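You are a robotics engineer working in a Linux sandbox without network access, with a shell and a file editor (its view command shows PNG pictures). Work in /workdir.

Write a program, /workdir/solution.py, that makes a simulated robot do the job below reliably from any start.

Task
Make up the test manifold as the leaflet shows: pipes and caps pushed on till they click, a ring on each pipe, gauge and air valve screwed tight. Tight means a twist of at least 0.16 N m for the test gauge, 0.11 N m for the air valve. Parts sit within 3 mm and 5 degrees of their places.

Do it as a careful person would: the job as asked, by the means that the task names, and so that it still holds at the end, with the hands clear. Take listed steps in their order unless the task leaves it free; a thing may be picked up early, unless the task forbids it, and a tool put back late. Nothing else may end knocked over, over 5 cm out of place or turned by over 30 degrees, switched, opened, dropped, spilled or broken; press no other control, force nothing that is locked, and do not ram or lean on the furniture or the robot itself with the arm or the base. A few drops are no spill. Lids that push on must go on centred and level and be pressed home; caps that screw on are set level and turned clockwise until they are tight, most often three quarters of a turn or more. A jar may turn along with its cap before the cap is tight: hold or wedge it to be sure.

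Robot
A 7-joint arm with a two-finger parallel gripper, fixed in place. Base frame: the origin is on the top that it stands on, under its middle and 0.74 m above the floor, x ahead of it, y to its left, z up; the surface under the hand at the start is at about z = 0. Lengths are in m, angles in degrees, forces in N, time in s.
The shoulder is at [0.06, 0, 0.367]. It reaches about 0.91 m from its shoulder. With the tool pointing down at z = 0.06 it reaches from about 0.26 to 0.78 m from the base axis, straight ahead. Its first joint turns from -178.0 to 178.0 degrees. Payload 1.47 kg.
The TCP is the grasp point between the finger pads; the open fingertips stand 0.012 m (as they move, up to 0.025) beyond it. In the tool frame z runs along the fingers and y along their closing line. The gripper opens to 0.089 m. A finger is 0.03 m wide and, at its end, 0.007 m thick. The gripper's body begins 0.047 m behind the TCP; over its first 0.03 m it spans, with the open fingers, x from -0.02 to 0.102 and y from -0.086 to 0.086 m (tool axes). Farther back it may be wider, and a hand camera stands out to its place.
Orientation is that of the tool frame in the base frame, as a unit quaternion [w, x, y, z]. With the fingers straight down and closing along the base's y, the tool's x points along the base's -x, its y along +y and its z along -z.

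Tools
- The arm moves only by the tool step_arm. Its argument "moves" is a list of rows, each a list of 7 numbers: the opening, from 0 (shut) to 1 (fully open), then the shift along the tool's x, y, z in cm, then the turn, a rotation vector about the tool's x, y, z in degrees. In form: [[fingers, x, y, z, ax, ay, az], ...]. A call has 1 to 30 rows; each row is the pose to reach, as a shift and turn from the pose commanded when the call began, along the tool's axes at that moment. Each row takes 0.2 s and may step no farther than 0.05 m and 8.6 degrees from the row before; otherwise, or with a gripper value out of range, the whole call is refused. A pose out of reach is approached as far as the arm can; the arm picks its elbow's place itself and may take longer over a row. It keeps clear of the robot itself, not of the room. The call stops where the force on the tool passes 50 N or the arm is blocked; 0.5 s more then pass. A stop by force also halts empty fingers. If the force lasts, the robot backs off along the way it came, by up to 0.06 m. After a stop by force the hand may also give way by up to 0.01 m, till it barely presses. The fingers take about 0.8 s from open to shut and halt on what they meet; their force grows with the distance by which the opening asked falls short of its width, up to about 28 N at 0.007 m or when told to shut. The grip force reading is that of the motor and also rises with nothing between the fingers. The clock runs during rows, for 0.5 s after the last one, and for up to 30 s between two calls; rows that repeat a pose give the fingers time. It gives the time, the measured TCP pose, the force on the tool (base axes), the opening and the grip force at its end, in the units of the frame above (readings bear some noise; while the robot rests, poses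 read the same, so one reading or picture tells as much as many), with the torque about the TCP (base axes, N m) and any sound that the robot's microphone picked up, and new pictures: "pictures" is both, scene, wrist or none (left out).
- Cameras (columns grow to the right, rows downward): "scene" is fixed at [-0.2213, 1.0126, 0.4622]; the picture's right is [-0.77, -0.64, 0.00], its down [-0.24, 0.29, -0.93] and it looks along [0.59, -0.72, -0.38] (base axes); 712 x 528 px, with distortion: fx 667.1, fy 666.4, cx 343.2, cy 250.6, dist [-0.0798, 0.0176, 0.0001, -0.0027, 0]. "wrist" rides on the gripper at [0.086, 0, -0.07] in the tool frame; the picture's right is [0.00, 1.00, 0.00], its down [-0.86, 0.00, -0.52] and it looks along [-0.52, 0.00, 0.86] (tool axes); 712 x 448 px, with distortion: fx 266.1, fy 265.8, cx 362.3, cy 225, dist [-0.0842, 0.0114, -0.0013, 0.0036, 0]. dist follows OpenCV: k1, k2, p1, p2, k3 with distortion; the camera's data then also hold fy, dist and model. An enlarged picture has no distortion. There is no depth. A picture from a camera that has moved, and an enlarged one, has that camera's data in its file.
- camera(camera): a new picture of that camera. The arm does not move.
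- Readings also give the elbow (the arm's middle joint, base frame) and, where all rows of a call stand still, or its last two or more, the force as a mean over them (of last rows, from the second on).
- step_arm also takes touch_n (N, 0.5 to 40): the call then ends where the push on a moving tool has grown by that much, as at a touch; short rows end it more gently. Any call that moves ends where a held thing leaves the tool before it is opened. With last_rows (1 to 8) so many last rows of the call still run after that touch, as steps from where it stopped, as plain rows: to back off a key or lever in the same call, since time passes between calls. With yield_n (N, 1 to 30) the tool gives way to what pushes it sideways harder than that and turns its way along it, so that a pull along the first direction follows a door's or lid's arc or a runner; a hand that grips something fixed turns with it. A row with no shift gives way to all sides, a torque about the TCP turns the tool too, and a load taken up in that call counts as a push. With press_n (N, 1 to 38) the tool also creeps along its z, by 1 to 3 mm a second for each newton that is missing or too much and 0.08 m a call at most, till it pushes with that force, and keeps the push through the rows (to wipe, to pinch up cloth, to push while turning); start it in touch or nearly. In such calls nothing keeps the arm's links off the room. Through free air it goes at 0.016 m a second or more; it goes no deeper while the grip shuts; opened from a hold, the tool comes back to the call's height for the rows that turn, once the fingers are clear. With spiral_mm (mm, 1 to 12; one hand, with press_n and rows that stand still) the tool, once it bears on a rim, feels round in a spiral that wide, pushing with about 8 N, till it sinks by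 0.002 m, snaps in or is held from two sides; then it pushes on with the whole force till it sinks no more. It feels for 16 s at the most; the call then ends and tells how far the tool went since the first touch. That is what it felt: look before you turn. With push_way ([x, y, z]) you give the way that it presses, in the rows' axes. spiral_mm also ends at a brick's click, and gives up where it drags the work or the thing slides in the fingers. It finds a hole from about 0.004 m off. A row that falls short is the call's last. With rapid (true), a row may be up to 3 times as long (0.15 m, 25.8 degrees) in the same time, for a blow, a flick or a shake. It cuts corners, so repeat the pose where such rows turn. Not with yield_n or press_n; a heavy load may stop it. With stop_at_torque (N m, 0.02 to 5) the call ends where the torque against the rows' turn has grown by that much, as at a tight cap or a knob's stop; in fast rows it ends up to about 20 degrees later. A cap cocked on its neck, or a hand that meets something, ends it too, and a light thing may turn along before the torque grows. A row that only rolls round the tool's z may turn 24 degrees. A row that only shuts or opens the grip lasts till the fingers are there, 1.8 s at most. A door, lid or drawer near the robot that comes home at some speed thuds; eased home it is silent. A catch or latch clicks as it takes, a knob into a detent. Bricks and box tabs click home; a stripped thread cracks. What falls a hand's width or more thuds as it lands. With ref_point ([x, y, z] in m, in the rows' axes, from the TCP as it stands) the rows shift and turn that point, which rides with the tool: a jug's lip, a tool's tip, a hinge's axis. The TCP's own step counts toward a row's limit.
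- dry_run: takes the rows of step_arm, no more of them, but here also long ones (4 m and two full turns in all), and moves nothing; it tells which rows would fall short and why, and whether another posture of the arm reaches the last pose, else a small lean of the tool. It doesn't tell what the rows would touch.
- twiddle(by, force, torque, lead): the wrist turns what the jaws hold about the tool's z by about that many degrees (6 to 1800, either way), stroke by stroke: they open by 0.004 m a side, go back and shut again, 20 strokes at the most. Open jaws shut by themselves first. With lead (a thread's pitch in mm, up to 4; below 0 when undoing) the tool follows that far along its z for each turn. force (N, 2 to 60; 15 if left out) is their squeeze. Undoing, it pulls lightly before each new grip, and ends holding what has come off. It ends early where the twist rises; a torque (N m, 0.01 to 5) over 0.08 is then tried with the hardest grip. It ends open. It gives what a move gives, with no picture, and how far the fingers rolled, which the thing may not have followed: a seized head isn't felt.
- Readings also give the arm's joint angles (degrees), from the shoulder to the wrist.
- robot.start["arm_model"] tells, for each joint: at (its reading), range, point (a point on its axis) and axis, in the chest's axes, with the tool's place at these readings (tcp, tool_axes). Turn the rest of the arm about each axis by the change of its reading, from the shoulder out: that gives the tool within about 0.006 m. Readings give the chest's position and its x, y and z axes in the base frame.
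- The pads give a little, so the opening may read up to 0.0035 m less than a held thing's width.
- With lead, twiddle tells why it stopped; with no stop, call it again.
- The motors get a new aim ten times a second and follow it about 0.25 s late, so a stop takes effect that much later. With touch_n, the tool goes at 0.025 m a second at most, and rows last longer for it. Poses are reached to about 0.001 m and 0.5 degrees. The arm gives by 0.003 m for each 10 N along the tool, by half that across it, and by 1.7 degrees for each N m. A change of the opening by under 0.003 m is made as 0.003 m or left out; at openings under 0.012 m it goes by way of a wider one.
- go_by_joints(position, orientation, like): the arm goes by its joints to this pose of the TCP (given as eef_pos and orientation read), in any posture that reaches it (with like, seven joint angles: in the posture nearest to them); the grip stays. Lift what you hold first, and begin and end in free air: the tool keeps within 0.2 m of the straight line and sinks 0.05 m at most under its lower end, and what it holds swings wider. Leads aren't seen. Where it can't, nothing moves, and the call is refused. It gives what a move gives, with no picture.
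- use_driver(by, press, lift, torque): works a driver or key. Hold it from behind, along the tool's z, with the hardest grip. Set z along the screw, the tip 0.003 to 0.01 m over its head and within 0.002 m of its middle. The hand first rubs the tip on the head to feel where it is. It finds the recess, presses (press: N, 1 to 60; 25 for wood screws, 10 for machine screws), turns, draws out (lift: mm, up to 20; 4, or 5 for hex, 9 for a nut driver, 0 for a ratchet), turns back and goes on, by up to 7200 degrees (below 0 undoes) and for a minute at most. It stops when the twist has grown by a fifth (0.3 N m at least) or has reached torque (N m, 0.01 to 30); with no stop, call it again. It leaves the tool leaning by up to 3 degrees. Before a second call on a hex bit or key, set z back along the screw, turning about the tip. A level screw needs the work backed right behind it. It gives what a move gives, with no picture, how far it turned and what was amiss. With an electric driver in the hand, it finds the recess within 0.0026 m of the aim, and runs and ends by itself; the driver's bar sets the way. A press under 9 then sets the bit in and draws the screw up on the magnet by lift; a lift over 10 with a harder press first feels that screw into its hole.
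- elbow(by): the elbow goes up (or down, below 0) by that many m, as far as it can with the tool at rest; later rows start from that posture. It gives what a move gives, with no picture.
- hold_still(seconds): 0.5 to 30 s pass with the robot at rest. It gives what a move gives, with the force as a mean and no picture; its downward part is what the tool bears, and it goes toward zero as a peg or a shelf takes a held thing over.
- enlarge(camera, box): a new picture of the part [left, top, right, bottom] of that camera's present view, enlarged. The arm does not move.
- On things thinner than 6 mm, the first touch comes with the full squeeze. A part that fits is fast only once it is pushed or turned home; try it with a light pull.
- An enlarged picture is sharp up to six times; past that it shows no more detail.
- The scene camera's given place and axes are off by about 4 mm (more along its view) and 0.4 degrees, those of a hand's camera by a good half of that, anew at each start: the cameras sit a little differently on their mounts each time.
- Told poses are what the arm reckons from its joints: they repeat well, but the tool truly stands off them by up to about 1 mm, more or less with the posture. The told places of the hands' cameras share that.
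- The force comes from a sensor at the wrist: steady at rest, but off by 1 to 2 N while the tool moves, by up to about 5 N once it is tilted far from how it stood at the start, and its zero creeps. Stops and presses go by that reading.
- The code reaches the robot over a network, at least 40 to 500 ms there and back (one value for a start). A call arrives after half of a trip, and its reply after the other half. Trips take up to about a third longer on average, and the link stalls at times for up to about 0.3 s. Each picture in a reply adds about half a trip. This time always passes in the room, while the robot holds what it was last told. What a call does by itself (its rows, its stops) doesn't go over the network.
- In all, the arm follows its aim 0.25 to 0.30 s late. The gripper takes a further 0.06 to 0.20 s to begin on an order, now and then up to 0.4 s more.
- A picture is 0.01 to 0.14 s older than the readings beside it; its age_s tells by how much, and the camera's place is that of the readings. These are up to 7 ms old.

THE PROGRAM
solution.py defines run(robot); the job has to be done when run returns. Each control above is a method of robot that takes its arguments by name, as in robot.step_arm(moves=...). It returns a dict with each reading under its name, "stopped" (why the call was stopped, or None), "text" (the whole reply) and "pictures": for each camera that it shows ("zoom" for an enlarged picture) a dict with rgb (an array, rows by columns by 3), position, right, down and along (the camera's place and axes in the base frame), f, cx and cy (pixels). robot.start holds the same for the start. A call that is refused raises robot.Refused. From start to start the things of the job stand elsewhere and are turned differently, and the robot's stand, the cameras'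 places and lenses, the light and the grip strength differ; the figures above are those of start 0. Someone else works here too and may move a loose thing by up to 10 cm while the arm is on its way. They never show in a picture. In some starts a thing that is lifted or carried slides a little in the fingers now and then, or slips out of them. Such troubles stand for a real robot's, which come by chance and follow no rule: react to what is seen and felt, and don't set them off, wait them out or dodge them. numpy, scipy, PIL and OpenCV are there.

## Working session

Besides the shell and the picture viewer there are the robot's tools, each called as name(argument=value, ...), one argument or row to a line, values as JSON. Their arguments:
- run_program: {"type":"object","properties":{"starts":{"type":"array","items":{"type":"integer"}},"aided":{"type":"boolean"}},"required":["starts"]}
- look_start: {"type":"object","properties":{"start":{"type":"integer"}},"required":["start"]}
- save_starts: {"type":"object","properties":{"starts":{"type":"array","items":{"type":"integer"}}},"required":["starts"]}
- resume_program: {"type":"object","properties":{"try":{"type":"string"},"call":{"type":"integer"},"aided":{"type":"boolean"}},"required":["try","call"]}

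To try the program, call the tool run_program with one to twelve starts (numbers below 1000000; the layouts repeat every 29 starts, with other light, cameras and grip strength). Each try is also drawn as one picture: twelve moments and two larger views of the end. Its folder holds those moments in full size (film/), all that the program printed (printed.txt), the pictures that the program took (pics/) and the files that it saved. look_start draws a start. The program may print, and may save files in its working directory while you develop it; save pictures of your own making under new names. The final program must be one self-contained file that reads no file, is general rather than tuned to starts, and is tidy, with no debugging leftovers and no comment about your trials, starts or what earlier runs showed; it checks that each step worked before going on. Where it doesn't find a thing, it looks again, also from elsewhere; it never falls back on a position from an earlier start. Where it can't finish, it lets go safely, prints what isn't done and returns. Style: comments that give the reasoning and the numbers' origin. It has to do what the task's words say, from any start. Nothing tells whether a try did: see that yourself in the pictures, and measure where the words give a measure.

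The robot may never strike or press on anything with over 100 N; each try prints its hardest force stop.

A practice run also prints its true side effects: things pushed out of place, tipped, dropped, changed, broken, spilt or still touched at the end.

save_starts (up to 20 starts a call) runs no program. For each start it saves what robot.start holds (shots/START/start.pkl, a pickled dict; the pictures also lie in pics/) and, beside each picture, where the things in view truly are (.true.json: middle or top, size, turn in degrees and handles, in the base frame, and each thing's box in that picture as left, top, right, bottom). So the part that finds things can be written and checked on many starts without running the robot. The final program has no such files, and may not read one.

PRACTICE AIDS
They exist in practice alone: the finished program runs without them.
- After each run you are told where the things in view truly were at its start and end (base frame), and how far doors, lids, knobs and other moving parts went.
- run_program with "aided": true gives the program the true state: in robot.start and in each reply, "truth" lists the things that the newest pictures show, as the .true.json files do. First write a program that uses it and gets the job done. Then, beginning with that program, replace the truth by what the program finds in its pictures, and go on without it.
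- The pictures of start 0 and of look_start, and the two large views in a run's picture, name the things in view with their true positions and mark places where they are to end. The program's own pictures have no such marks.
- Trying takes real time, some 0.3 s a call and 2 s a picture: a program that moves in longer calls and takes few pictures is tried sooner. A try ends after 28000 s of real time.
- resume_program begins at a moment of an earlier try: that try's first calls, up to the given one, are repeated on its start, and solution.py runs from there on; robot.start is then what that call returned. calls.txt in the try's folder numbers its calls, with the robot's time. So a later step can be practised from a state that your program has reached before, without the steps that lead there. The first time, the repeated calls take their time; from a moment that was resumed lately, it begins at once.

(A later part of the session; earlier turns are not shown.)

```bash
cd /workdir && ls && wc src/*.py && cat build.sh two.sh tr.sh
```

```text
build.sh
dev
mont.py
pics
runs
short.sh
shots
solution.py
src
start0
tmp
tr.sh
two.sh
   29   155   924 src/00_head.py
   90   323  2591 src/10_geom.py
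  132   942  7205 src/20_kin.py
   79   522  3883 src/30_world.py
  157  1146  8507 src/35_shapes.py
  213  1238 10948 src/40_arm.py
  156   968  8265 src/50_eye.py
  222  1502 11812 src/55_fit.py
  137   824  7158 src/60_bench.py
  197  1527 10916 src/70_plan.py
  193  1166 10631 src/80_scout.py
  277  1432 13687 src/90_job.py
 1882 11745 96527 total
#!/bin/sh
# build.sh [extra files]: solution.py = src/*.py + extras
cd /workdir; cat src/*.py > dev/lib.py; cat src/*.py "$@" > solution.py
#!/bin/bash
# two.sh script args...: runs script on half of the args in each of two processes
export OMP_NUM_THREADS=1 OPENBLAS_NUM_THREADS=1; s=$1; shift; a=("$@"); h=$(( (${#a[@]}+1)/2 ))
timeout ${T:-560} python $s "${a[@]:0:$h}" > tmp/a.txt 2>&1 & timeout ${T:-560} python $s "${a[@]:$h}" > tmp/b.txt 2>&1; wait; cat tmp/a.txt tmp/b.txt
#!/bin/sh
# tr.sh run from to [width]
awk -v a=$2 -v b=$3 '$1>=a && $1<=b' $(ls -d runs/*$1 | tail -1)/trace.txt | grep -v "check_board\|update\|= loose\|grade <manif\|> set_on\|> fetch\|> pick\|> plan\|> confirm\|< confirm\|> line_up\|> inspect" | sed 's/  */ /g; s/ cpu[0-9]*//; s/stopped in row//' | cut -d' ' -f2,4- | cut -c1-${4:-130}
```

```bash
cd /workdir && cat src/00_head.py src/10_geom.py src/20_kin.py src/30_world.py src/35_shapes.py
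```

```text
"""Make up the test manifold: gauge, air valve, red pipes, blue pipes, rings, caps.

That is the leaflet's order. The hand camera surveys the bench; each part is
measured from close by, taken with a grip that is planned together with its
fitting, measured again in the fingers, fitted by feel, and then checked.

Lengths are in m, forces in N and angles in degrees, except joint vectors (rad).
A pose is a 4 x 4 matrix in the base frame. Sizes of the parts, the board and the
hand are measured off enlarged pictures, unless the data sheet is named.
"""
import contextlib
import heapq
import itertools
from collections import namedtuple
from functools import cached_property, lru_cache

import cv2
import numpy as np
from scipy.spatial.transform import Rotation
from scipy.stats import qmc

MM = 0.001
X, Y, Z = np.eye(3)


class Setback(Exception):
    """A step did not work; it may be tried again after a fresh look."""


# ---------------------------------------------------------------- geometry

def unit(v):
    v = np.asarray(v, float)
    return v / np.maximum(np.linalg.norm(v, axis=-1, keepdims=True), 1e-12)


def pose_of(axes=None, position=(0, 0, 0)):
    pose = np.eye(4)
    if axes is not None:
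        pose[:3, :3] = axes
    pose[:3, 3] = position
    return pose


def shift(by):
    return pose_of(position=by)


def turn(axis, degrees, about=(0, 0, 0)):
    """The motion that turns about a line through the point `about`."""
    axes = Rotation.from_rotvec(unit(axis) * np.radians(degrees)).as_matrix()
    return pose_of(axes, np.asarray(about) - axes @ about)


def motion(twist):
    """The motion given by a rotation vector (rad) and a shift."""
    return pose_of(Rotation.from_rotvec(twist[:3]).as_matrix(), twist[3:])


def axes_from(y, z):
    """Right-handed axes with this z, and y as near to the given one as can be."""
    z = unit(z)
    x = unit(np.cross(y, z))
    return np.stack([x, np.cross(z, x), z], axis=1)


def swing(a, b, about=(0, 0, 0)):
    """The least turn that brings direction a onto direction b."""
    axis = np.cross(a, b)
    if np.linalg.norm(axis) < 1e-9:
        axis = np.cross(a, X if abs(a[0]) < 0.9 else Y)
    return turn(axis, angle_between(a, b), about)


def inverse(pose):
    return np.linalg.inv(pose)


def apply(pose, points):
    """Points carried by a pose, or by each of a stack of poses."""
    offset = pose[:3, 3] if pose.ndim == 2 else pose[:, None, :3, 3]
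    return np.asarray(points) @ np.swapaxes(pose[..., :3, :3], -1, -2) + offset


def angle_between(a, b):
    return float(np.degrees(np.arccos(np.clip(unit(a) @ unit(b), -1, 1))))


def heading(v):
    return float(np.degrees(np.arctan2(v[1], v[0])))


def bearing(degrees):
    return np.array([np.cos(np.radians(degrees)), np.sin(np.radians(degrees)), 0])


def leaning(azimuth, pitch):
    """Tool axes with the fingers down, swung by `pitch` toward the azimuth, which is
    also the way that the hand camera faces. The closing line stays level."""
    pitch = np.radians(pitch)
    return axes_from(bearing(azimuth + 90), np.sin(pitch) * bearing(azimuth) - np.cos(pitch) * Z)


def wrap(degrees, period=360):
    return (degrees + period / 2) % period - period / 2


def flat_distance(a, b):
    return float(np.hypot(a[0] - b[0], a[1] - b[1]))


def circle(radius, z, count, phase=0):
    return np.array([radius * bearing(phase + 360 * k / count) + z * Z for k in range(count)])


def grid(xs, ys, zs):
    return np.array(list(itertools.product(xs, ys, zs)), float)


# ---------------------------------------------------------------- the robot's shape

FULL_OPENING = 0.0888
PAD_HALF_WIDTH = 15 * MM
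CAMERA = (0.09, 0, -0.085)      # the middle of its housing, in the tool frame


def fingertip(opening):
    """How far the tips stand beyond the TCP: 12 mm when open (data sheet), then
    farther as they swing on 55 mm links that are parallel at an 18 mm opening."""
    return np.sqrt(0.055 ** 2 - (opening / 2 - 9 * MM) ** 2) - 30 * MM


def box_skin(xs, ys, zs, spacing):
    """Points all over the faces of a box, given by its limits."""
    ticks = [np.linspace(a, b, int(np.ceil(abs(b - a) / spacing)) + 1) for a, b in (xs, ys, zs)]
    points = grid(*ticks)
    return points[((points == points.min(0)) | (points == points.max(0))).any(1)]


@lru_cache(maxsize=None)
def hand_balls(opening_mm):
    """The hand as balls (x, y, z, radius) in the tool frame. The pads are exact; the
    farther a piece is from them, the more it is padded."""
    inner, tip = opening_mm / 2, fingertip(opening_mm * MM) / MM
    openings = (0, 21, 53, 89)
    knuckle = (0, np.interp(opening_mm, openings, (51, 62, 74, 86)),
               np.interp(opening_mm, openings, (-41, -43, -52, -69)))
    joint = (0, inner + 32, tip - 62)
    link = np.linspace((0, inner + 15, tip - 43), joint, 4)
    pad = np.vstack([box_skin((-15, 15), (inner, inner + 7), (tip - 44, tip), 7.5),
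                     grid((-8, 0, 8), [inner + 14], np.linspace(tip - 44, tip - 11, 5))])
    links = np.vstack([link - 12 * X, link, link + 12 * X, np.linspace(joint, knuckle, 4),
                       np.linspace(knuckle, (0, 50, -90), 5)])
    body = []
    for z, back, front in zip(np.linspace(-50, -150, 8), np.linspace(-19, -35, 8),
                              np.linspace(27, 35, 8)):
        layer = box_skin((back, front), (-48, 48), (z, z), 12)
        rim = (np.abs(layer[:, 1]) > 47) | (layer[:, 0] < back + 1) | (layer[:, 0] > front - 1)
        body.append(layer[rim] if body else layer)
    fittings = np.vstack([box_skin((-55, -35), (-16, 16), (-120, -83), 20),
                          grid([0], (-11, 0, 11), [0]).repeat(4, 0)
                          + np.tile([(75, 0, -81), (96, 0, -68), (108, 0, -87), (86, 0, -101)], (3, 1)),
                          np.linspace((40, 0, -124), (78, 0, -96), 4)])
    mirror = (1, -1, 1)
    pieces = [(pad, 0), (pad * mirror, 0), (links, 4), (links * mirror, 4),
              (np.vstack(body), 5), (fittings, 6)]
    return np.vstack([np.c_[points, np.full(len(points), r)] for points, r in pieces]) * MM


class Kinematics:
    """The arm as robot.start["arm_model"] tells it. Postures come in stacks (n x 7)."""

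    def __init__(self, start):
        model = start["arm_model"]
        chest = pose_of(np.array(start["chest axes"]).T, start["chest position"])
        self.at = np.radians(model["at"])
        self.low, self.high = np.radians(model["range"]).T
        self.low[3] = np.radians(22)        # straight moves count the arm as stretched at 24
        self.axes = unit(np.array(model["axis"]) @ chest[:3, :3].T)
        self.points = apply(chest, model["point"])
        self.tool = chest @ pose_of(np.array(model["tool_axes"]).T, model["tcp"])
        self.shoulder = self.points[0]
        self.cross = np.array([np.cross(np.eye(3), axis) for axis in self.axes])

        # Balls along the links: (the joint that they ride behind, centre, radius).
        _, shoulder, upper, elbow, wrist, _, flange = self.points
        forearm = wrist - self.axes[4] * ((wrist - elbow) @ self.axes[4])
        knuckle = flange - self.axes[6] * ((flange - wrist) @ self.axes[6])
        balls = [(2, p, 0.065) for p in np.linspace(shoulder, upper, 5)[1:]]
        balls += [(3, elbow, 0.08)]
        balls += [(3, p, 0.055) for p in np.linspace(forearm, wrist, 7)]
        balls += [(5, knuckle, 0.055), (5, (knuckle + flange) / 2, 0.048), (5, flange, 0.048)]
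        self.ball_joint, self.ball_centre, self.ball_radius = map(np.array, zip(*balls))

    def motions(self, postures):
        """How each link has moved from the model's posture (n x 7 x 4 x 4)."""
        angle = (postures - self.at)[..., None, None]
        each = np.zeros(postures.shape + (4, 4))
        axes = np.eye(3) + np.sin(angle) * self.cross + (1 - np.cos(angle)) * (self.cross @ self.cross)
        each[..., :3, :3] = axes
        each[..., :3, 3] = self.points - (axes @ self.points[..., None])[..., 0]
        each[..., 3, 3] = 1
        for joint in range(1, 7):
            each[:, joint] = each[:, joint - 1] @ each[:, joint]
        return each

    def tool_poses(self, postures):
        return self.motions(postures)[:, 6] @ self.tool

    def link_centres(self, postures):
        moved = self.motions(postures)[:, self.ball_joint]
        return (moved[..., :3, :3] @ self.ball_centre[..., None])[..., 0] + moved[..., :3, 3]

    def solve(self, poses, seeds, spare=6, rounds=40):
        """Damped least squares from the seeds, keeping `spare` degrees off the joint
        limits. Gives the postures and which of them reach their pose."""
        postures = np.array(seeds, float)
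        low, high = self.low + np.radians(spare), self.high - np.radians(spare)
        busy = np.arange(len(postures))
        for _ in range(rounds):
            moved = self.motions(postures[busy])
            tool = moved[:, 6] @ self.tool
            twist = Rotation.from_matrix(poses[busy, :3, :3] @ np.swapaxes(tool[:, :3, :3], 1, 2))
            # A radian counts as 0.3 m, about the hand's length.
            error = np.hstack([poses[busy, :3, 3] - tool[:, :3, 3], 0.3 * twist.as_rotvec()])
            off = np.linalg.norm(error, axis=1) > 0.3 * MM
            busy, moved, tool, error = busy[off], moved[off], tool[off], error[off]
            if not len(busy):
                break
            axes = (moved[..., :3, :3] @ self.axes[..., None])[..., 0]
            points = (moved[..., :3, :3] @ self.points[..., None])[..., 0] + moved[..., :3, 3]
            rates = np.concatenate([np.cross(axes, tool[:, None, :3, 3] - points), 0.3 * axes], 2)
            normal = np.swapaxes(rates, 1, 2) @ rates + 3e-4 * np.eye(6)
            step = (rates @ np.linalg.solve(normal, error[..., None]))[..., 0]
            step /= np.maximum(1, np.abs(step).max(1, keepdims=True) / 0.4)
            postures[busy] = np.clip(postures[busy] + step, low, high)
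        reached = np.ones(len(postures), bool)
        reached[busy] = False
        return postures, reached

    def seeds(self, pose):
        """Postures to solve a pose from: the elbow up or to a side, the wrist any way round."""
        azimuth = heading(apply(pose, -0.25 * Z) - self.shoulder)
        seeds = np.radians([(azimuth - side, 0, side, 125, roll, bend, 0) for side in (0, -50, 50)
                            for roll, bend in ((0, 55), (-80, 55), (80, 55), (-140, -45), (140, -45))])
        x_axis = np.swapaxes(self.tool_poses(seeds)[:, :3, :3], 1, 2) @ pose[:3, 0]
        seeds[:, 6] = np.arctan2(x_axis[:, 1], x_axis[:, 0])
        other_way = seeds[np.abs(seeds[:, 6]) > 2.2] * (1, 1, 1, 1, 1, 1, -1)
        return np.clip(np.vstack([seeds, other_way]), self.low, self.high)


# ---------------------------------------------------------------- keeping clear

# A box or, with a radius, a cylinder about the z of its pose.
Solid = namedtuple("Solid", "pose half radius")


def block(xs, ys, zs):
    limits = np.array([xs, ys, zs]) * MM
    return Solid(shift(limits.mean(1)), np.ptp(limits, axis=1) / 2, 0.0)


def post(x, y, diameter, zs):
    r = diameter / 2
    return block((x - r, x + r), (y - r, y + r), zs)._replace(radius=r * MM)


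def placed(pose, solids):
    return [solid._replace(pose=pose @ solid.pose) for solid in solids]


def distance_to(solids, points, horizon=0.15):
    """Each point's distance from the nearest solid, up to the horizon; negative inside."""
    flat = points.reshape(-1, 3).astype(np.float32)
    nearest = np.full(len(flat), horizon, np.float32)
    low, high = flat.min(0, initial=np.inf) - horizon, flat.max(0, initial=-np.inf) + horizon
    for pose, half, radius in solids:
        extent = np.abs(pose[:3, :3]) @ half
        if (pose[:3, 3] + extent < low).any() or (pose[:3, 3] - extent > high).any():
            continue
        local = pose[:3, :3].T.astype(np.float32) @ (flat - pose[:3, 3].astype(np.float32)).T
        dx, dy, dz = np.abs(local) - (half - (radius, radius, 0)).astype(np.float32)[:, None]
        side = np.hypot(np.maximum(dx, 0), np.maximum(dy, 0)) + np.minimum(np.maximum(dx, dy), 0) - radius
        away = np.hypot(np.maximum(side, 0), np.maximum(dz, 0)) + np.minimum(np.maximum(side, dz), 0)
        nearest = np.minimum(nearest, away)
    return nearest.reshape(points.shape[:-1])


def crossings(solids, starts, end, grow=-0.3 * MM):
    """Which solids (rows) lie across the straight lines from the starts to the end. Unless
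    told otherwise they are shrunk a little, so that a point on a surface is not hidden by it."""
    if not solids:
        return np.zeros((0, len(starts)), bool)
    poses, halves, radii = map(np.array, zip(*solids))
    to_solid = poses[:, :3, 3] - end
    off_line = (to_solid ** 2).sum(1)[:, None] - (to_solid @ unit(starts - end).T) ** 2
    crossed = off_line < ((halves + grow) ** 2).sum(1)[:, None]
    solid, line = np.nonzero(crossed)
    start, way = (np.einsum("ni,nij->nj", v, poses[solid, :3, :3])
                  for v in (starts[line] - poses[solid, :3, 3], end - starts[line]))
    limits = (np.multiply.outer((-1, 1), np.maximum(halves[solid] + grow, 0)) - start) / (way + 1e-12)
    enter, leave = np.maximum(limits.min(0).max(1), 0), np.minimum(limits.max(0).min(1), 1)
    nearest = np.clip(-(start * way)[:, :2].sum(1) / ((way ** 2)[:, :2].sum(1) + 1e-12), enter, leave)
    off_axis = np.linalg.norm((start + nearest[:, None] * way)[:, :2], axis=1)
    crossed[solid, line] = (enter < leave) & ((off_axis < radii[solid] + grow) | (radii[solid] == 0))
    return crossed


def hand_solids(opening):
    """The pads, their links and the gripper's body, as they block the hand camera's view."""
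    inner, tip = opening / MM / 2, fingertip(opening) / MM + 1
    finger = [block((-17, 17), (inner - 0.5, inner + 15), (tip - 46, tip)),
              block((-17, 17), (inner + 5, inner + 55), (tip - 90, tip - 36))]
    return finger + placed(turn(Z, 180), finger) + [block((-22, 31), (-52, 52), (-100, -46))]


def hand_clearance(solids, poses, opening):
    """For each tool pose, the hand's gap to the solids and its height over the bench."""
    balls = hand_balls(round(opening / MM))
    centres = apply(poses, balls[:, :3])
    return ((distance_to(solids, centres, 0.05) - balls[:, 3]).min(-1),
            (centres[..., 2] - balls[:, 3]).min(-1))


# The robot's own stand: foot, plate, pole, and the arm's column up to the shoulder.
STAND = [post(0, 0, 210, (0, 60)), block((-145, 135), (-122, 222), (58, 101)),
         post(-100, 180, 90, (100, 1200)), post(60, 0, 130, (100, 280)),
         post(60, 0, 200, (280, 430))]


# ---------------------------------------------------------------- what the things look like

# PLAIN is none of the colours before it; SHINY may look like any of them.
BLACK, BRASS, COPPER, RED, BLUE, WHITE, PLAIN, SHINY = range(8)
Piece = namedtuple("Piece", "colour corners solid")
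Thing = namedtuple("Thing", "shape pose")


def at(x=0, y=0, z=0, axis=Z):
    return shift(np.array([x, y, z]) * MM) @ swing(Z, axis)


def lathe(colour, profile, pose=at(), sides=24):
    """A turned piece. The profile lists (diameter, height) in mm, from the foot round to the top."""
    corners = np.array([circle(d / 2, z, sides) for d, z in profile]) * MM
    diameters, heights = np.array(profile).T
    solid = post(0, 0, diameters.max(), (heights.min(), heights.max()))
    return Piece(colour, apply(pose, corners), placed(pose, [solid])[0])


def rod(colour, diameter, low, high, pose=at(), sides=24):
    return lathe(colour, [(0, low), (diameter, low), (diameter, high), (0, high)], pose, sides)


def slab(colour, xs, ys, zs, pose=at()):
    solid, = placed(pose, [block(xs, ys, zs)])
    cube = np.array([circle(r * np.sqrt(2), z, 4, 45) for r, z in ((0, -1), (1, -1), (1, 1), (0, 1))])
    return Piece(colour, apply(solid.pose, cube * solid.half), solid)


UPRIGHT, LYING = at(), turn(X, 90)


class Shape:
    """Pieces, as samples along their edges and spots on their faces.

    `colour` is what gives the thing away, `fold` the least turn about z after which it
    looks the same (0: any), `rests` lists how it may be laid out, and `falls` how else it may land.
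    """

    def __init__(self, name, colour, pieces, spacing=2, fold=0, rests=(UPRIGHT,), falls=()):
        self.name, self.colour, self.pieces = name, colour, pieces
        self.spacing, self.fold, self.rests, self.falls = spacing * MM, fold, rests, falls
        self.solids = [piece.solid for piece in pieces]
        self.corners = np.vstack([piece.corners.reshape(-1, 3) for piece in pieces])
        self.middle = (self.corners.min(0) + self.corners.max(0)) / 2
        self.radius = np.linalg.norm(self.corners - self.middle, axis=1).max()
        self.width = max(2 * piece.solid.half[:2].min() for piece in pieces if piece.colour == colour)
        edges, facets = [], []
        for index, (colour, corners, _) in enumerate(pieces):
            beside = np.roll(corners, -1, 1)
            areas = np.cross(beside[1:] - corners[:-1], corners[1:] - beside[:-1])
            normals = np.pad(unit(areas), ((1, 1), (0, 0), (0, 0)))
            label = np.full(corners.shape, (index, colour, 0))
            edges += [np.stack(columns, 2).reshape(-1, 5, 3) for columns in (
                (corners, beside, normals[:-1], normals[1:], label),
                (corners[:-1], corners[1:], normals[1:-1], np.roll(normals[1:-1], 1, 1), label[1:]))]
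            facets.append(np.stack((corners[:-1], beside[:-1], corners[1:], beside[1:], areas,
                                    label[1:]), 2).reshape(-1, 6, 3))

        edges = np.vstack(edges)
        lengths = np.linalg.norm(edges[:, 1] - edges[:, 0], axis=1)
        counts = np.ceil(lengths / self.spacing - 1e-6).astype(int)
        along = np.concatenate([(np.arange(n) + 0.5) / n for n in counts])[:, None]
        start, end, left, right, label = np.swapaxes(edges.repeat(counts, 0), 0, 1)
        self.edge_points, self.edge_ways = start + along * (end - start), unit(end - start)
        self.edge_sides, self.edge_labels = np.array([left, right]), label[:, :2].astype(int)
        self.edge_sharp = (left * right).sum(1) < np.cos(np.radians(28))

        facets = np.vstack(facets)
        areas = np.cumsum(np.linalg.norm(facets[:, 4], axis=1))
        u, v, w = qmc.Halton(3, scramble=False).random(int(areas[-1] / (2 * self.spacing) ** 2)).T
        a, b, c, d, area, label = np.swapaxes(facets[np.searchsorted(areas, u * areas[-1])], 0, 1)
        v, w = v[:, None], w[:, None]
        self.spots = (1 - w) * (a + v * (b - a)) + w * (c + v * (d - c))
        self.spot_normals, self.spot_labels = unit(area), label[:, :2].astype(int)
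        self.heart = self.spots[self.spot_labels[:, 1] == self.colour].mean(0)


def centre_of(thing):
    return apply(thing.pose, thing.shape.middle)


def solids_of(things):
    return [solid for shape, pose in things for solid in placed(pose, shape.solids)]


# Every part has its origin at the end that goes on first, and z along its axis.
PLANK = 18      # the thickness of the board and of both blocks
THREAD = lathe(BRASS, [(0, 0), (11.2, 0), (12.3, 1), (12.3, 12)])
GAUGE = Shape("test gauge", BLACK, [
    THREAD, slab(BRASS, (-6.9, 6.9), (-6.9, 6.9), (12, 28)),
    lathe(BLACK, [(0, -12), (49.6, -12), (51.8, -11), (51.8, 12), (46, 12)], at(z=52, axis=-Y), 36),
    lathe(PLAIN, [(46, 12), (0, 12)], at(z=52, axis=-Y), 36)], 2, 360,
    [LYING, turn(X, -90), UPRIGHT], [turn(Y, 67), turn(Y, -67)])      # the last two: on its rim and stem
VALVE = Shape("air valve", BRASS, [
    THREAD, rod(BRASS, 20.7, 12, 25.8, sides=6), lathe(BRASS, [(7, 25.8), (7, 38)]),
    lathe(BLACK, [(0, 38), (9.6, 38), (9.6, 48), (8, 49), (0, 49)])], 1.5, 60, [LYING, UPRIGHT])
PIPES = RED_PIPE, BLUE_PIPE = [
    Shape(name, colour, [lathe(colour, [(12, 0), (15.9, 0), (15.9, 85), (12, 85)])], 2, 0, falls=[LYING])
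    for name, colour in (("red pipe", RED), ("blue pipe", BLUE))]
RING = Shape("ring", BLACK, [lathe(BLACK, [(17.4, 8.4), (17.4, 0), (20.4, 0), (20.4, 8.4)]),
                             lathe(SHINY, [(20.4, 8.4), (17.4, 8.4)])], 1.2, 0, falls=[LYING])
CAP = Shape("cap", BRASS, [lathe(BRASS, [(21, 3.3), (24.5, 3.3), (24.5, 23), (20.4, 27), (0, 27)]),
                           lathe(PLAIN, [(0, 0), (21, 0), (21, 3.3)])], 1.5, 0, [UPRIGHT, LYING], [turn(X, 180)])
KIT = {GAUGE: 1, VALVE: 1, RED_PIPE: 2, BLUE_PIPE: 2, RING: 4, CAP: 4}

# The board's frame has x along the headers, away from the link pipe, and y toward HOT.
GAUGE_PORT, VALVE_PORT = (-65, 40), (-110, -40)
BARBS = [((25, 40), RED), ((115, 40), RED), ((-20, -40), BLUE), ((70, -40), BLUE)]
PORT_TOP, SHOULDER, BARB_TOP = 70, 82, 99.6


def port(x, y):
    return [lathe(BRASS, [(22, 42), (22, PORT_TOP - 1), (20, PORT_TOP), (13.5, PORT_TOP)], at(x, y))]


def barb(x, y):
    return [rod(BRASS, 21.8, SHOULDER - 2, SHOULDER, at(x, y)),
            lathe(BRASS, [(11.3, SHOULDER), (11.3, 95), (9.5, BARB_TOP), (7.3, BARB_TOP)], at(x, y))]


def manifold():
    pieces = [slab(PLAIN, (-170, 170), (-80, 80), (0, 18)),
              lathe(PLAIN, [(11, -45), (11, 45)], at(-153, 0, 38, Y)),
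              *port(*GAUGE_PORT), *port(*VALVE_PORT)]
    for y, clips in ((40, (-88, 140)), (-40, (-65, 120))):
        header = at(0, y, 38, X)
        pieces += [lathe(COPPER, [(28, -126), (28, 146), (20, 152), (0, 154)], header),
                   rod(BRASS, 34, -141, -126, header @ turn(Z, 30), 6)]
        for x in clips:
            pieces += [lathe(BLACK, [(31, x - 5), (31, x + 5)], header),
                       slab(BLACK, (x - 5, x + 5), (y - 24, y + 24), (18, 25))]
    for (x, y), colour in BARBS:
        pieces += [*barb(x, y), rod(BRASS, 20, 54, 76, at(x, y), 6),
                   slab(colour, (x - 4, x + 4), (y - 20, y - 15), (52, 78))]
    return pieces


MANIFOLD = Shape("manifold", COPPER, manifold(), 4, 360)
PORT, BARB = Shape("port", BRASS, port(0, 0)), Shape("barb", BRASS, barb(0, 0))

# Things that only have to be left alone. The leaflet is an A3 sheet on a stand.
LEAFLET = Shape("leaflet", WHITE, [slab(WHITE, (-210, 210), (0, 4), (0, 299), at(y=-96) @ turn(X, -28)),
                                   slab(WHITE, (-210, 210), (-96, 96), (0, 4))], 10, 360)
GAUGE_BLOCK = Shape("gauge block", BLACK, [slab(PLAIN, (-70, 70), (-35, 35), (0, PLANK))] + [
    lathe(BLACK, [(13.5, PLANK), (0, PLANK)], at(x)) for x in (-35, 45)], 2, 360)
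PEGS = [((-25, 30), RED_PIPE), ((25, -30), RED_PIPE), ((25, 30), BLUE_PIPE), ((-25, -30), BLUE_PIPE)]
PEG_BLOCK = Shape("peg block", PLAIN, [slab(PLAIN, (-50, 50), (-55, 55), (0, PLANK))] + [
    rod(PLAIN, 11, PLANK, 34, at(*place)) for place, _ in PEGS], 4, 180)
# On their pegs the pipes hide each other, so they are first looked for as one thing.
PIPE_SET = Shape("pipes", RED, [rod(pipe.colour, 15.9, 0, 85, at(*place))
                                for place, pipe in PEGS], 3, 180)
TAPE, SPOOL = (Shape(name, BLUE, [lathe(BLUE, [(outer, 0), (outer, height), (inner, height)])], 4)
               for name, outer, inner, height in (("tape roll", 116, 76, 48), ("spool", 54, 24, 16)))
```

```bash
cd /workdir && cat src/40_arm.py src/50_eye.py
```

```text
# ---------------------------------------------------------------- moving

class Arm:
    """Straight moves and collision-checked joint moves.

    Rows count from the commanded pose, which the arm meets only to 0.5 mm or so.
    That pose is kept here as `aim`, so that such errors do not add up.
    """

    def __init__(self, robot, obstacles):
        self.robot = robot
        self.obstacles = obstacles          # a function that gives the present solids
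        self.kin = Kinematics(robot.start)
        self.load = None                    # balls round a held part, in the tool frame
        self.sounds = []
        self.note(robot.start)
        self.aim = self.pose
        self.opening = min(self.width, FULL_OPENING)

    def note(self, reply):
        w, x, y, z = reply["orientation"]
        self.pose = pose_of(Rotation.from_quat([x, y, z, w]).as_matrix(), reply["eef_pos"])
        self.posture = np.radians(reply["joint angles"])
        self.width = reply["grip_width"]
        self.force = np.array(reply.get("mean force", reply["contact_force"]), float)
        self.torque = np.array(reply["wrist_torque"], float)
        self.stopped = reply["stopped"] or ("out of reach" if "out of reach" in reply["text"] else "")
        if reply.get("heard"):
            self.sounds.append(str(reply["heard"]))

    def check_load(self):
        """Jaws that have got to the opening asked, give or take 2 mm, are empty."""
        if self.load is not None and (self.width < self.opening + 2 * MM or "left the tool" in self.stopped):
            self.load = None
            raise Setback("the part slipped out of the fingers")

    def follow(self, poses, **options):
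        """Run through the poses, a row each. Tells whether it got to the end."""
        for first in range(0, len(poses), 30):
            batch = poses[first:first + 30]
            steps = inverse(self.aim) @ np.array(batch)
            turns = Rotation.from_matrix(steps[:, :3, :3]).as_rotvec(degrees=True)
            rows = np.c_[np.full(len(batch), self.opening / FULL_OPENING), steps[:, :3, 3] * 100, turns]
            try:
                self.note(self.robot.step_arm(moves=rows.tolist(), **options))
            except self.robot.Refused as refusal:
                raise Setback(f"a move was refused: {refusal}") from None
            self.aim = self.pose if self.stopped or "press_n" in options else batch[-1]
            self.check_load()
            if self.stopped:
                return False
        return True

    def line(self, goal, speed=0.1, settle=1, **options):
        """Go straight to the goal at `speed` m/s (a row takes 0.2 s), then rest for some rows."""
        way = goal[:3, 3] - self.aim[:3, 3]
        twist = Rotation.from_matrix(goal[:3, :3] @ self.aim[:3, :3].T).as_rotvec()
        count = int(max(np.linalg.norm(way) / (0.2 * speed), np.linalg.norm(twist) / np.radians(6))) + 1
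        poses = [pose_of(Rotation.from_rotvec(twist * part).as_matrix() @ self.aim[:3, :3],
                         self.aim[:3, 3] + way * part) for part in np.arange(1, count + 1) / count]
        return self.follow(poses + [goal] * settle, **options)

    def nudge(self, by, **options):
        return self.line(shift(by) @ self.aim, **options)

    def rest(self, rows=3):
        self.follow([self.aim] * rows)

    def jaws(self, opening):
        self.load, self.opening = None, min(opening, FULL_OPENING)
        self.rest(2)

    def squeeze(self, width):
        """Grips with full force, and tells whether a thing of about this width is held (the pads
        give by up to 3.5 mm). Jaws told to shut would flick a slipping part away."""
        self.jaws(width - 8 * MM)
        return abs(self.width - width) < 4.5 * MM

    # -- planning

    def clearance(self, postures, solids=None):
        """For each posture, the least gap of the links, the hand and its load to anything."""
        solids = self.obstacles() if solids is None else solids
        poses = self.kin.tool_poses(postures)
        gaps = [self.link_clearance(postures, solids),
                *hand_clearance(solids, poses, max(self.opening, self.width))]
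        if self.load is not None:
            centres = apply(poses, self.load[:, :3])
            gaps.append((np.minimum(distance_to(solids, centres), centres[..., 2]) - self.load[:, 3]).min(1))
        return np.min(gaps, axis=0)

    def link_clearance(self, postures, solids):
        """The links' gap to the solids, the bench and the hand camera. The upper arm
        (the first four balls) starts inside the column and is too high to meet anything."""
        centres, radius = self.kin.link_centres(postures), self.kin.ball_radius
        room = (np.minimum(distance_to(solids, centres), centres[..., 2]) - radius)[:, 4:].min(1)
        camera = apply(self.kin.tool_poses(postures), [CAMERA])
        own = (np.linalg.norm(centres - camera, axis=2) - radius)[:, :-3].min(1) - 0.025
        return np.minimum(room, own)

    def posture_for(self, poses, prefer=None):
        """The best posture at the first pose from which straight moves reach the
        others, with its cost; None if there is none."""
        seeds = np.vstack([self.posture, self.kin.seeds(poses[0])])
        solids = self.obstacles()
        first, cost = None, np.zeros(len(seeds))
        for pose in poses:
            postures, good = self.kin.solve(np.broadcast_to(pose, (len(seeds), 4, 4)), seeds)
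            good &= self.link_clearance(postures, solids) > 5 * MM
            first = postures if first is None else first
            spare = np.minimum(postures - self.kin.low, self.kin.high - postures).min(1)
            cost += 4 * np.maximum(0, 0.35 - spare) / len(poses)
            first, seeds, cost = first[good], postures[good], cost[good]
            if not len(seeds):
                return None
        # Best with the elbow up, the wrist not rolled over, and little way to go.
        cost += 0.3 * np.abs(first[:, 2]) + 0.25 * np.abs(first[:, 4]) + 1.5 * (np.abs(first[:, 4]) > 2)
        cost += 0.25 * np.abs(first - self.posture).max(1)
        if prefer is not None:
            cost += prefer(first)
        return first[np.argmin(cost)], float(cost.min())

    def raised(self, posture, height):
        """The posture after a lift by this much, or as near to that as the arm gets."""
        pose = self.kin.tool_poses(posture[None])[0]
        outward = (pose[:3, 3] - self.kin.shoulder) * (1, 1, 0)
        # The arm rises best 0.35 to 0.6 m from its column, so a high lift heads there.
        aside = unit(outward) * np.clip(np.linalg.norm(outward), 0.35, 0.6) - outward
        way = height * Z + aside * ramp(height, 0.04, 0.2)
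        for part in (0.25, 0.5, 0.75, 1):
            found, reached = self.kin.solve((shift(way * part) @ pose)[None], posture[None])
            if not reached[0]:
                break
            posture = found[0]
        return posture

    def stopovers(self, ends):
        """Postures worth passing through: above the two ends, then scattered between those."""
        above = [[self.raised(end, height) for end in ends] for height in (0.06, 0.12, 0.2, 0.3)]
        yield from itertools.chain(*above)
        scatter = np.random.default_rng(0)
        for spread in np.linspace(0.1, 0.8, 400):
            a, b = above[scatter.integers(len(above))]
            yield np.clip(a + scatter.random(7) * (b - a) + scatter.normal(0, spread, 7),
                          self.kin.low + 0.1, self.kin.high - 0.1)

    def route(self, goal):
        """Postures that lead to the goal by clear, straight runs of the joints. A tree of
        such runs grows from each end, until one stopover belongs to both."""
        solids, ends = self.obstacles(), np.array([self.posture, goal])
        end_gaps, end_places = self.clearance(ends, solids), self.kin.tool_poses(ends)[:, :3, 3]

        def clear(a, b):
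            """20 mm on the way, half of that near the ends, or less where an end is tighter."""
            postures = np.linspace(a, b, int(np.abs(b - a).max() / np.radians(2)) + 2)
            away = np.linalg.norm(self.kin.tool_poses(postures)[:, None, :3, 3] - end_places, axis=2)
            wanted = (np.minimum(end_gaps - 3 * MM, 10 * MM) + 0.15 * np.maximum(0, away - 0.06)).min(1)
            return (self.clearance(postures, solids) >= np.minimum(wanted, 20 * MM)).all()

        if clear(*ends):
            return [goal]
        trees = [[[end]] for end in ends]
        for stop in filter(lambda posture: clear(posture, posture), self.stopovers(ends)):
            joined = []
            for tree in trees:
                nearest = sorted(tree[1:], key=lambda path: np.linalg.norm(path[-1] - stop))[:3]
                path = next((path for path in tree[:1] + sorted(nearest, key=len) if clear(path[-1], stop)), None)
                if path:
                    tree.append(path + [stop])
                    joined.append(path)
            if len(joined) == 2:
                return joined[0][1:] + [stop] + joined[1][::-1]
        raise Setback("there is no clear way for the arm")

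    def run_joints(self, goal, splits=3):
        """One straight run of the joints. The robot takes a way of its own where the tool
        would sag or stray, so such a run, like a refused one, is made in halves."""
        start = self.posture
        if np.abs(goal - start).max() < 0.005:
            return
        poses = self.kin.tool_poses(np.linspace(start, goal, 12))
        places = poses[:, :3, 3]
        sag = min(places[0, 2], places[-1, 2]) - places[:, 2].min()
        stray = np.linalg.norm(places - np.linspace(places[0], places[-1], 12), axis=1).max()
        if (sag < 0.03 and stray < 0.12) or not splits:
            x, y, z, w = Rotation.from_matrix(poses[-1, :3, :3]).as_quat().tolist()
            try:
                self.note(self.robot.go_by_joints(position=places[-1].tolist(), orientation=[w, x, y, z],
                                                  like=np.degrees(goal).tolist()))
            except self.robot.Refused as refusal:
                if not splits:
                    raise Setback(f"a joint move was refused: {refusal}") from None
            else:
                self.aim = self.pose if self.stopped else poses[-1]
                self.check_load()
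                if self.stopped:
                    raise Setback(f"a joint move ended early: {self.stopped}")
                return
        self.run_joints((start + goal) / 2, splits - 1)
        self.run_joints(goal, splits - 1)

    def travel(self, pose, posture=None):
        """Go to a pose in free air, round whatever is in the way."""
        if posture is None:
            found = self.posture_for([pose])
            if found is None:
                raise Setback("a pose is out of reach")
            posture = found[0]
        for stop in self.route(posture):
            self.run_joints(stop)
        self.line(pose)


# ---------------------------------------------------------------- the hand camera

def camera_pose(data):
    return pose_of(axes_from(data["down"], data["along"]), data["position"])


def ramp(value, zero, one):
    return np.clip((value - zero) / (one - zero), 0, 1)


def sample(image, pixels):
    """An image's values at these pixels (n x m x 2)."""
    return cv2.remap(image, pixels.astype(np.float32), None, cv2.INTER_LINEAR,
                     borderMode=cv2.BORDER_REPLICATE)


# What shows of a thing in one picture, in the thing's own frame: points on its edges and
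# their directions, which of them outline it, and spots on it and beside it, with colours.
Sketch = namedtuple("Sketch", "edges ways outline spots colours beside not_colours")


class Picture:
    """An enlarged picture, which has no distortion."""

    def __init__(self, eye, data, fingers):
        self.eye, self.fingers = eye, fingers
        self.rgb = np.asarray(data["rgb"])
        self.size = np.array(self.rgb.shape[1::-1])
        self.told = camera_pose(data)
        self.f, self.centre = data["f"], np.array([data["cx"], data["cy"]])

    @property
    def pose(self):
        return self.told @ self.eye.error

    @cached_property
    def tones(self):
        """Logarithms of the colours, in which an edge is as strong in shade as in light."""
        return np.log(cv2.GaussianBlur(self.rgb.astype(np.float32), (0, 0), 0.7) + 10)

    @cached_property
    def colours(self):
        """How well each pixel fits each colour (0 to 1). Colours are judged against the
        bench's wood, which cancels the light; each ramp lies in the gap between two of them."""
        r, g, b = np.moveaxis(self.tones - self.eye.wood, 2, 0)
        redder, yellower = r - g, g - b
        brass = ramp(np.minimum(yellower, yellower - 2 * redder + 0.08), 0.12, 0.26)
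        red = ramp(redder - np.maximum(yellower, 0), 0.42, 0.6)
        blue = ramp(redder + yellower, -0.55, -0.72)
        dark = ramp(r, -0.45, -0.72)
        copper = ramp(redder - yellower / 2, 0.08, 0.18) * ramp(yellower, 0, 0.08) * (1 - red)
        grey = ramp(redder + yellower, -0.15, -0.25) * ramp(redder - yellower, -0.02, 0.04)
        white = grey * (1 - blue) * (1 - dark)
        black = dark * (1 - brass) * (1 - red) * (1 - blue)
        return np.dstack([black, brass, copper, red, blue, white]).astype(np.float16)

    def colour_at(self, points, colours):
        u, v = np.moveaxis(np.clip(self.project(points) + 0.5, 0, self.size - 1).astype(int), -1, 0)
        return self.colours[v, u, colours].astype(np.float32)

    def project(self, points):
        local = (points - self.pose[:3, 3]) @ self.pose[:3, :3]
        return self.f * local[..., :2] / np.maximum(local[..., 2:], MM) + self.centre

    def on_level(self, pixels, z):
        """Where the pixels' rays meet a level plane."""
        rays = np.c_[(pixels - self.centre) / self.f, np.ones(len(pixels))] @ self.pose[:3, :3].T
        return self.pose[:3, 3] + rays * (z - self.pose[2, 3]) / np.minimum(rays[:, 2:], -0.01)

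    def shows(self, points, solids):
        inside = (np.abs(self.project(points) - self.size / 2) < self.size / 2 - 3).all(1)
        return inside & ~crossings(solids + self.fingers, points, self.pose[:3, 3]).any(0)

    def patches(self, shape, solids):
        """The pixels amid patches of a shape's colour and width that the solids don't
        account for, the clearest first."""
        distance = np.linalg.norm(self.on_level(self.size[None] / 2, 0.01) - self.pose[:3, 3])
        step = max(1, int(shape.width * self.f / distance / 8))       # so a patch is 8 cells wide
        columns, rows = self.size // step
        cells = self.colours[:rows * step, :columns * step, shape.colour].astype(np.float32)
        cells = cells.reshape(rows, step, columns, step).mean((1, 3))
        v, u = np.nonzero(cells > 0.05)
        below = self.on_level((np.c_[u, v] + 0.5) * step, 0)
        cells[v, u] *= ~crossings(solids + self.fingers, below, self.pose[:3, 3], 2.5 * MM).any(0)
        peaks = cv2.GaussianBlur(cells, (0, 0), 3) - cv2.GaussianBlur(cells, (0, 0), 8)
        v, u = np.nonzero((peaks == cv2.dilate(peaks, np.ones((7, 7)))) & (peaks > 0.1))
        return (np.c_[u, v][np.argsort(-peaks[v, u])] + 0.5) * step

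    def sketch(self, thing, solids):
        shape, pose = thing
        camera = apply(inverse(pose), self.pose[:3, 3])

        def past_other_pieces(points, pieces):
            hidden = crossings(shape.solids, points, camera)
            hidden[pieces, np.arange(len(points))] = False
            return ~hidden.any(0)

        def in_sight(chosen, points, pieces):
            chosen = np.flatnonzero(chosen)
            return chosen[past_other_pieces(points[chosen], pieces[chosen])
                          & self.shows(apply(pose, points[chosen]), solids)]

        sight = unit(camera - shape.edge_points)
        facing = ((shape.edge_sides * sight).sum(2) > 0).sum(0)
        edges = in_sight((facing == 1) | (facing == 2) & shape.edge_sharp,
                         shape.edge_points, shape.edge_labels[:, 0])
        outward = unit(np.cross(shape.edge_ways[edges], sight[edges]))
        outward *= np.sign((outward * shape.edge_sides[:, edges].sum(0)).sum(1))[:, None]
        beside = shape.edge_points[edges] + 1.5 * shape.spacing * outward
        outline = past_other_pieces(2 * beside - camera, shape.edge_labels[edges, 0]) & (facing[edges] == 1)
        colours = np.where(shape.edge_labels[edges, 1] == SHINY, shape.colour, shape.edge_labels[edges, 1])
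        telling = outline & (colours != PLAIN)
        # Faces seen at a glance are a pixel or two wide, so they count only if there are no others.
        square = (shape.spot_normals * unit(camera - shape.spots)).sum(1)
        spots = in_sight(square > np.clip(np.percentile(square, 80) / 2, 0, 0.3), shape.spots, shape.spot_labels[:, 0])
        return Sketch(shape.edge_points[edges], shape.edge_ways[edges], outline, shape.spots[spots],
                      shape.spot_labels[spots, 1], beside[telling], colours[telling])


class Eye:
    """The hand camera."""

    SIGHT = 13      # the middle of the view beside the fingers is this far off the tool's z

    def __init__(self, robot, arm):
        self.robot, self.arm = robot, arm
        data = robot.start["pictures"]["wrist"]
        self.mount = inverse(arm.pose) @ camera_pose(data)
        self.error = np.eye(4)          # from the told mount to the true one
        self.size = np.array(data["rgb"].shape[1::-1])
        # The hand starts over the bench, so most of its first picture above the fingers is wood.
        ahead = np.float32(data["rgb"][:self.size[1] * 3 // 5, self.size[0] // 5:-self.size[0] // 5])
        self.wood = np.log(np.median(ahead, axis=(0, 1)) + 10)
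        self.lens = np.array([[data["f"], 0, data["cx"]], [0, data["fy"], data["cy"]], [0, 0, 1]])
        self.distortion = np.array(data["dist"], float)

    def stance(self, point, azimuth, slant, distance):
        """The tool pose that sees the point, facing the azimuth at `slant` from straight down."""
        axes = leaning(azimuth, slant - self.SIGHT)
        return pose_of(axes, point - leaning(azimuth, slant)[:, 2] * distance - axes @ self.mount[:3, 3])

    def shoot(self, points):
        """An enlarged picture that takes in these points, as far as the camera sees them."""
        local = apply(inverse(self.arm.pose @ self.mount), points)
        local[:, :2] = np.clip(local[:, :2] / np.maximum(local[:, 2:], MM), -1.5, 1.5)
        local[:, 2] = 1
        pixels = cv2.projectPoints(local, np.zeros(3), np.zeros(3), self.lens, self.distortion)[0][:, 0]
        low, high = np.clip(pixels.min(0), 0, self.size), np.clip(pixels.max(0), 0, self.size)
        # Enlarging keeps the picture's shape, and adds no detail past six times.
        half = self.size * np.clip(((high - low) / self.size).max(), 1 / 6, 1) / 2
        middle = np.clip((low + high) / 2, half, self.size - half)
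        box = np.r_[middle - half, middle + half].round().astype(int).tolist()
        data = self.robot.enlarge(camera="wrist", box=box)["pictures"]["zoom"]
        return Picture(self, data, placed(self.arm.pose, hand_solids(self.arm.width)))
```

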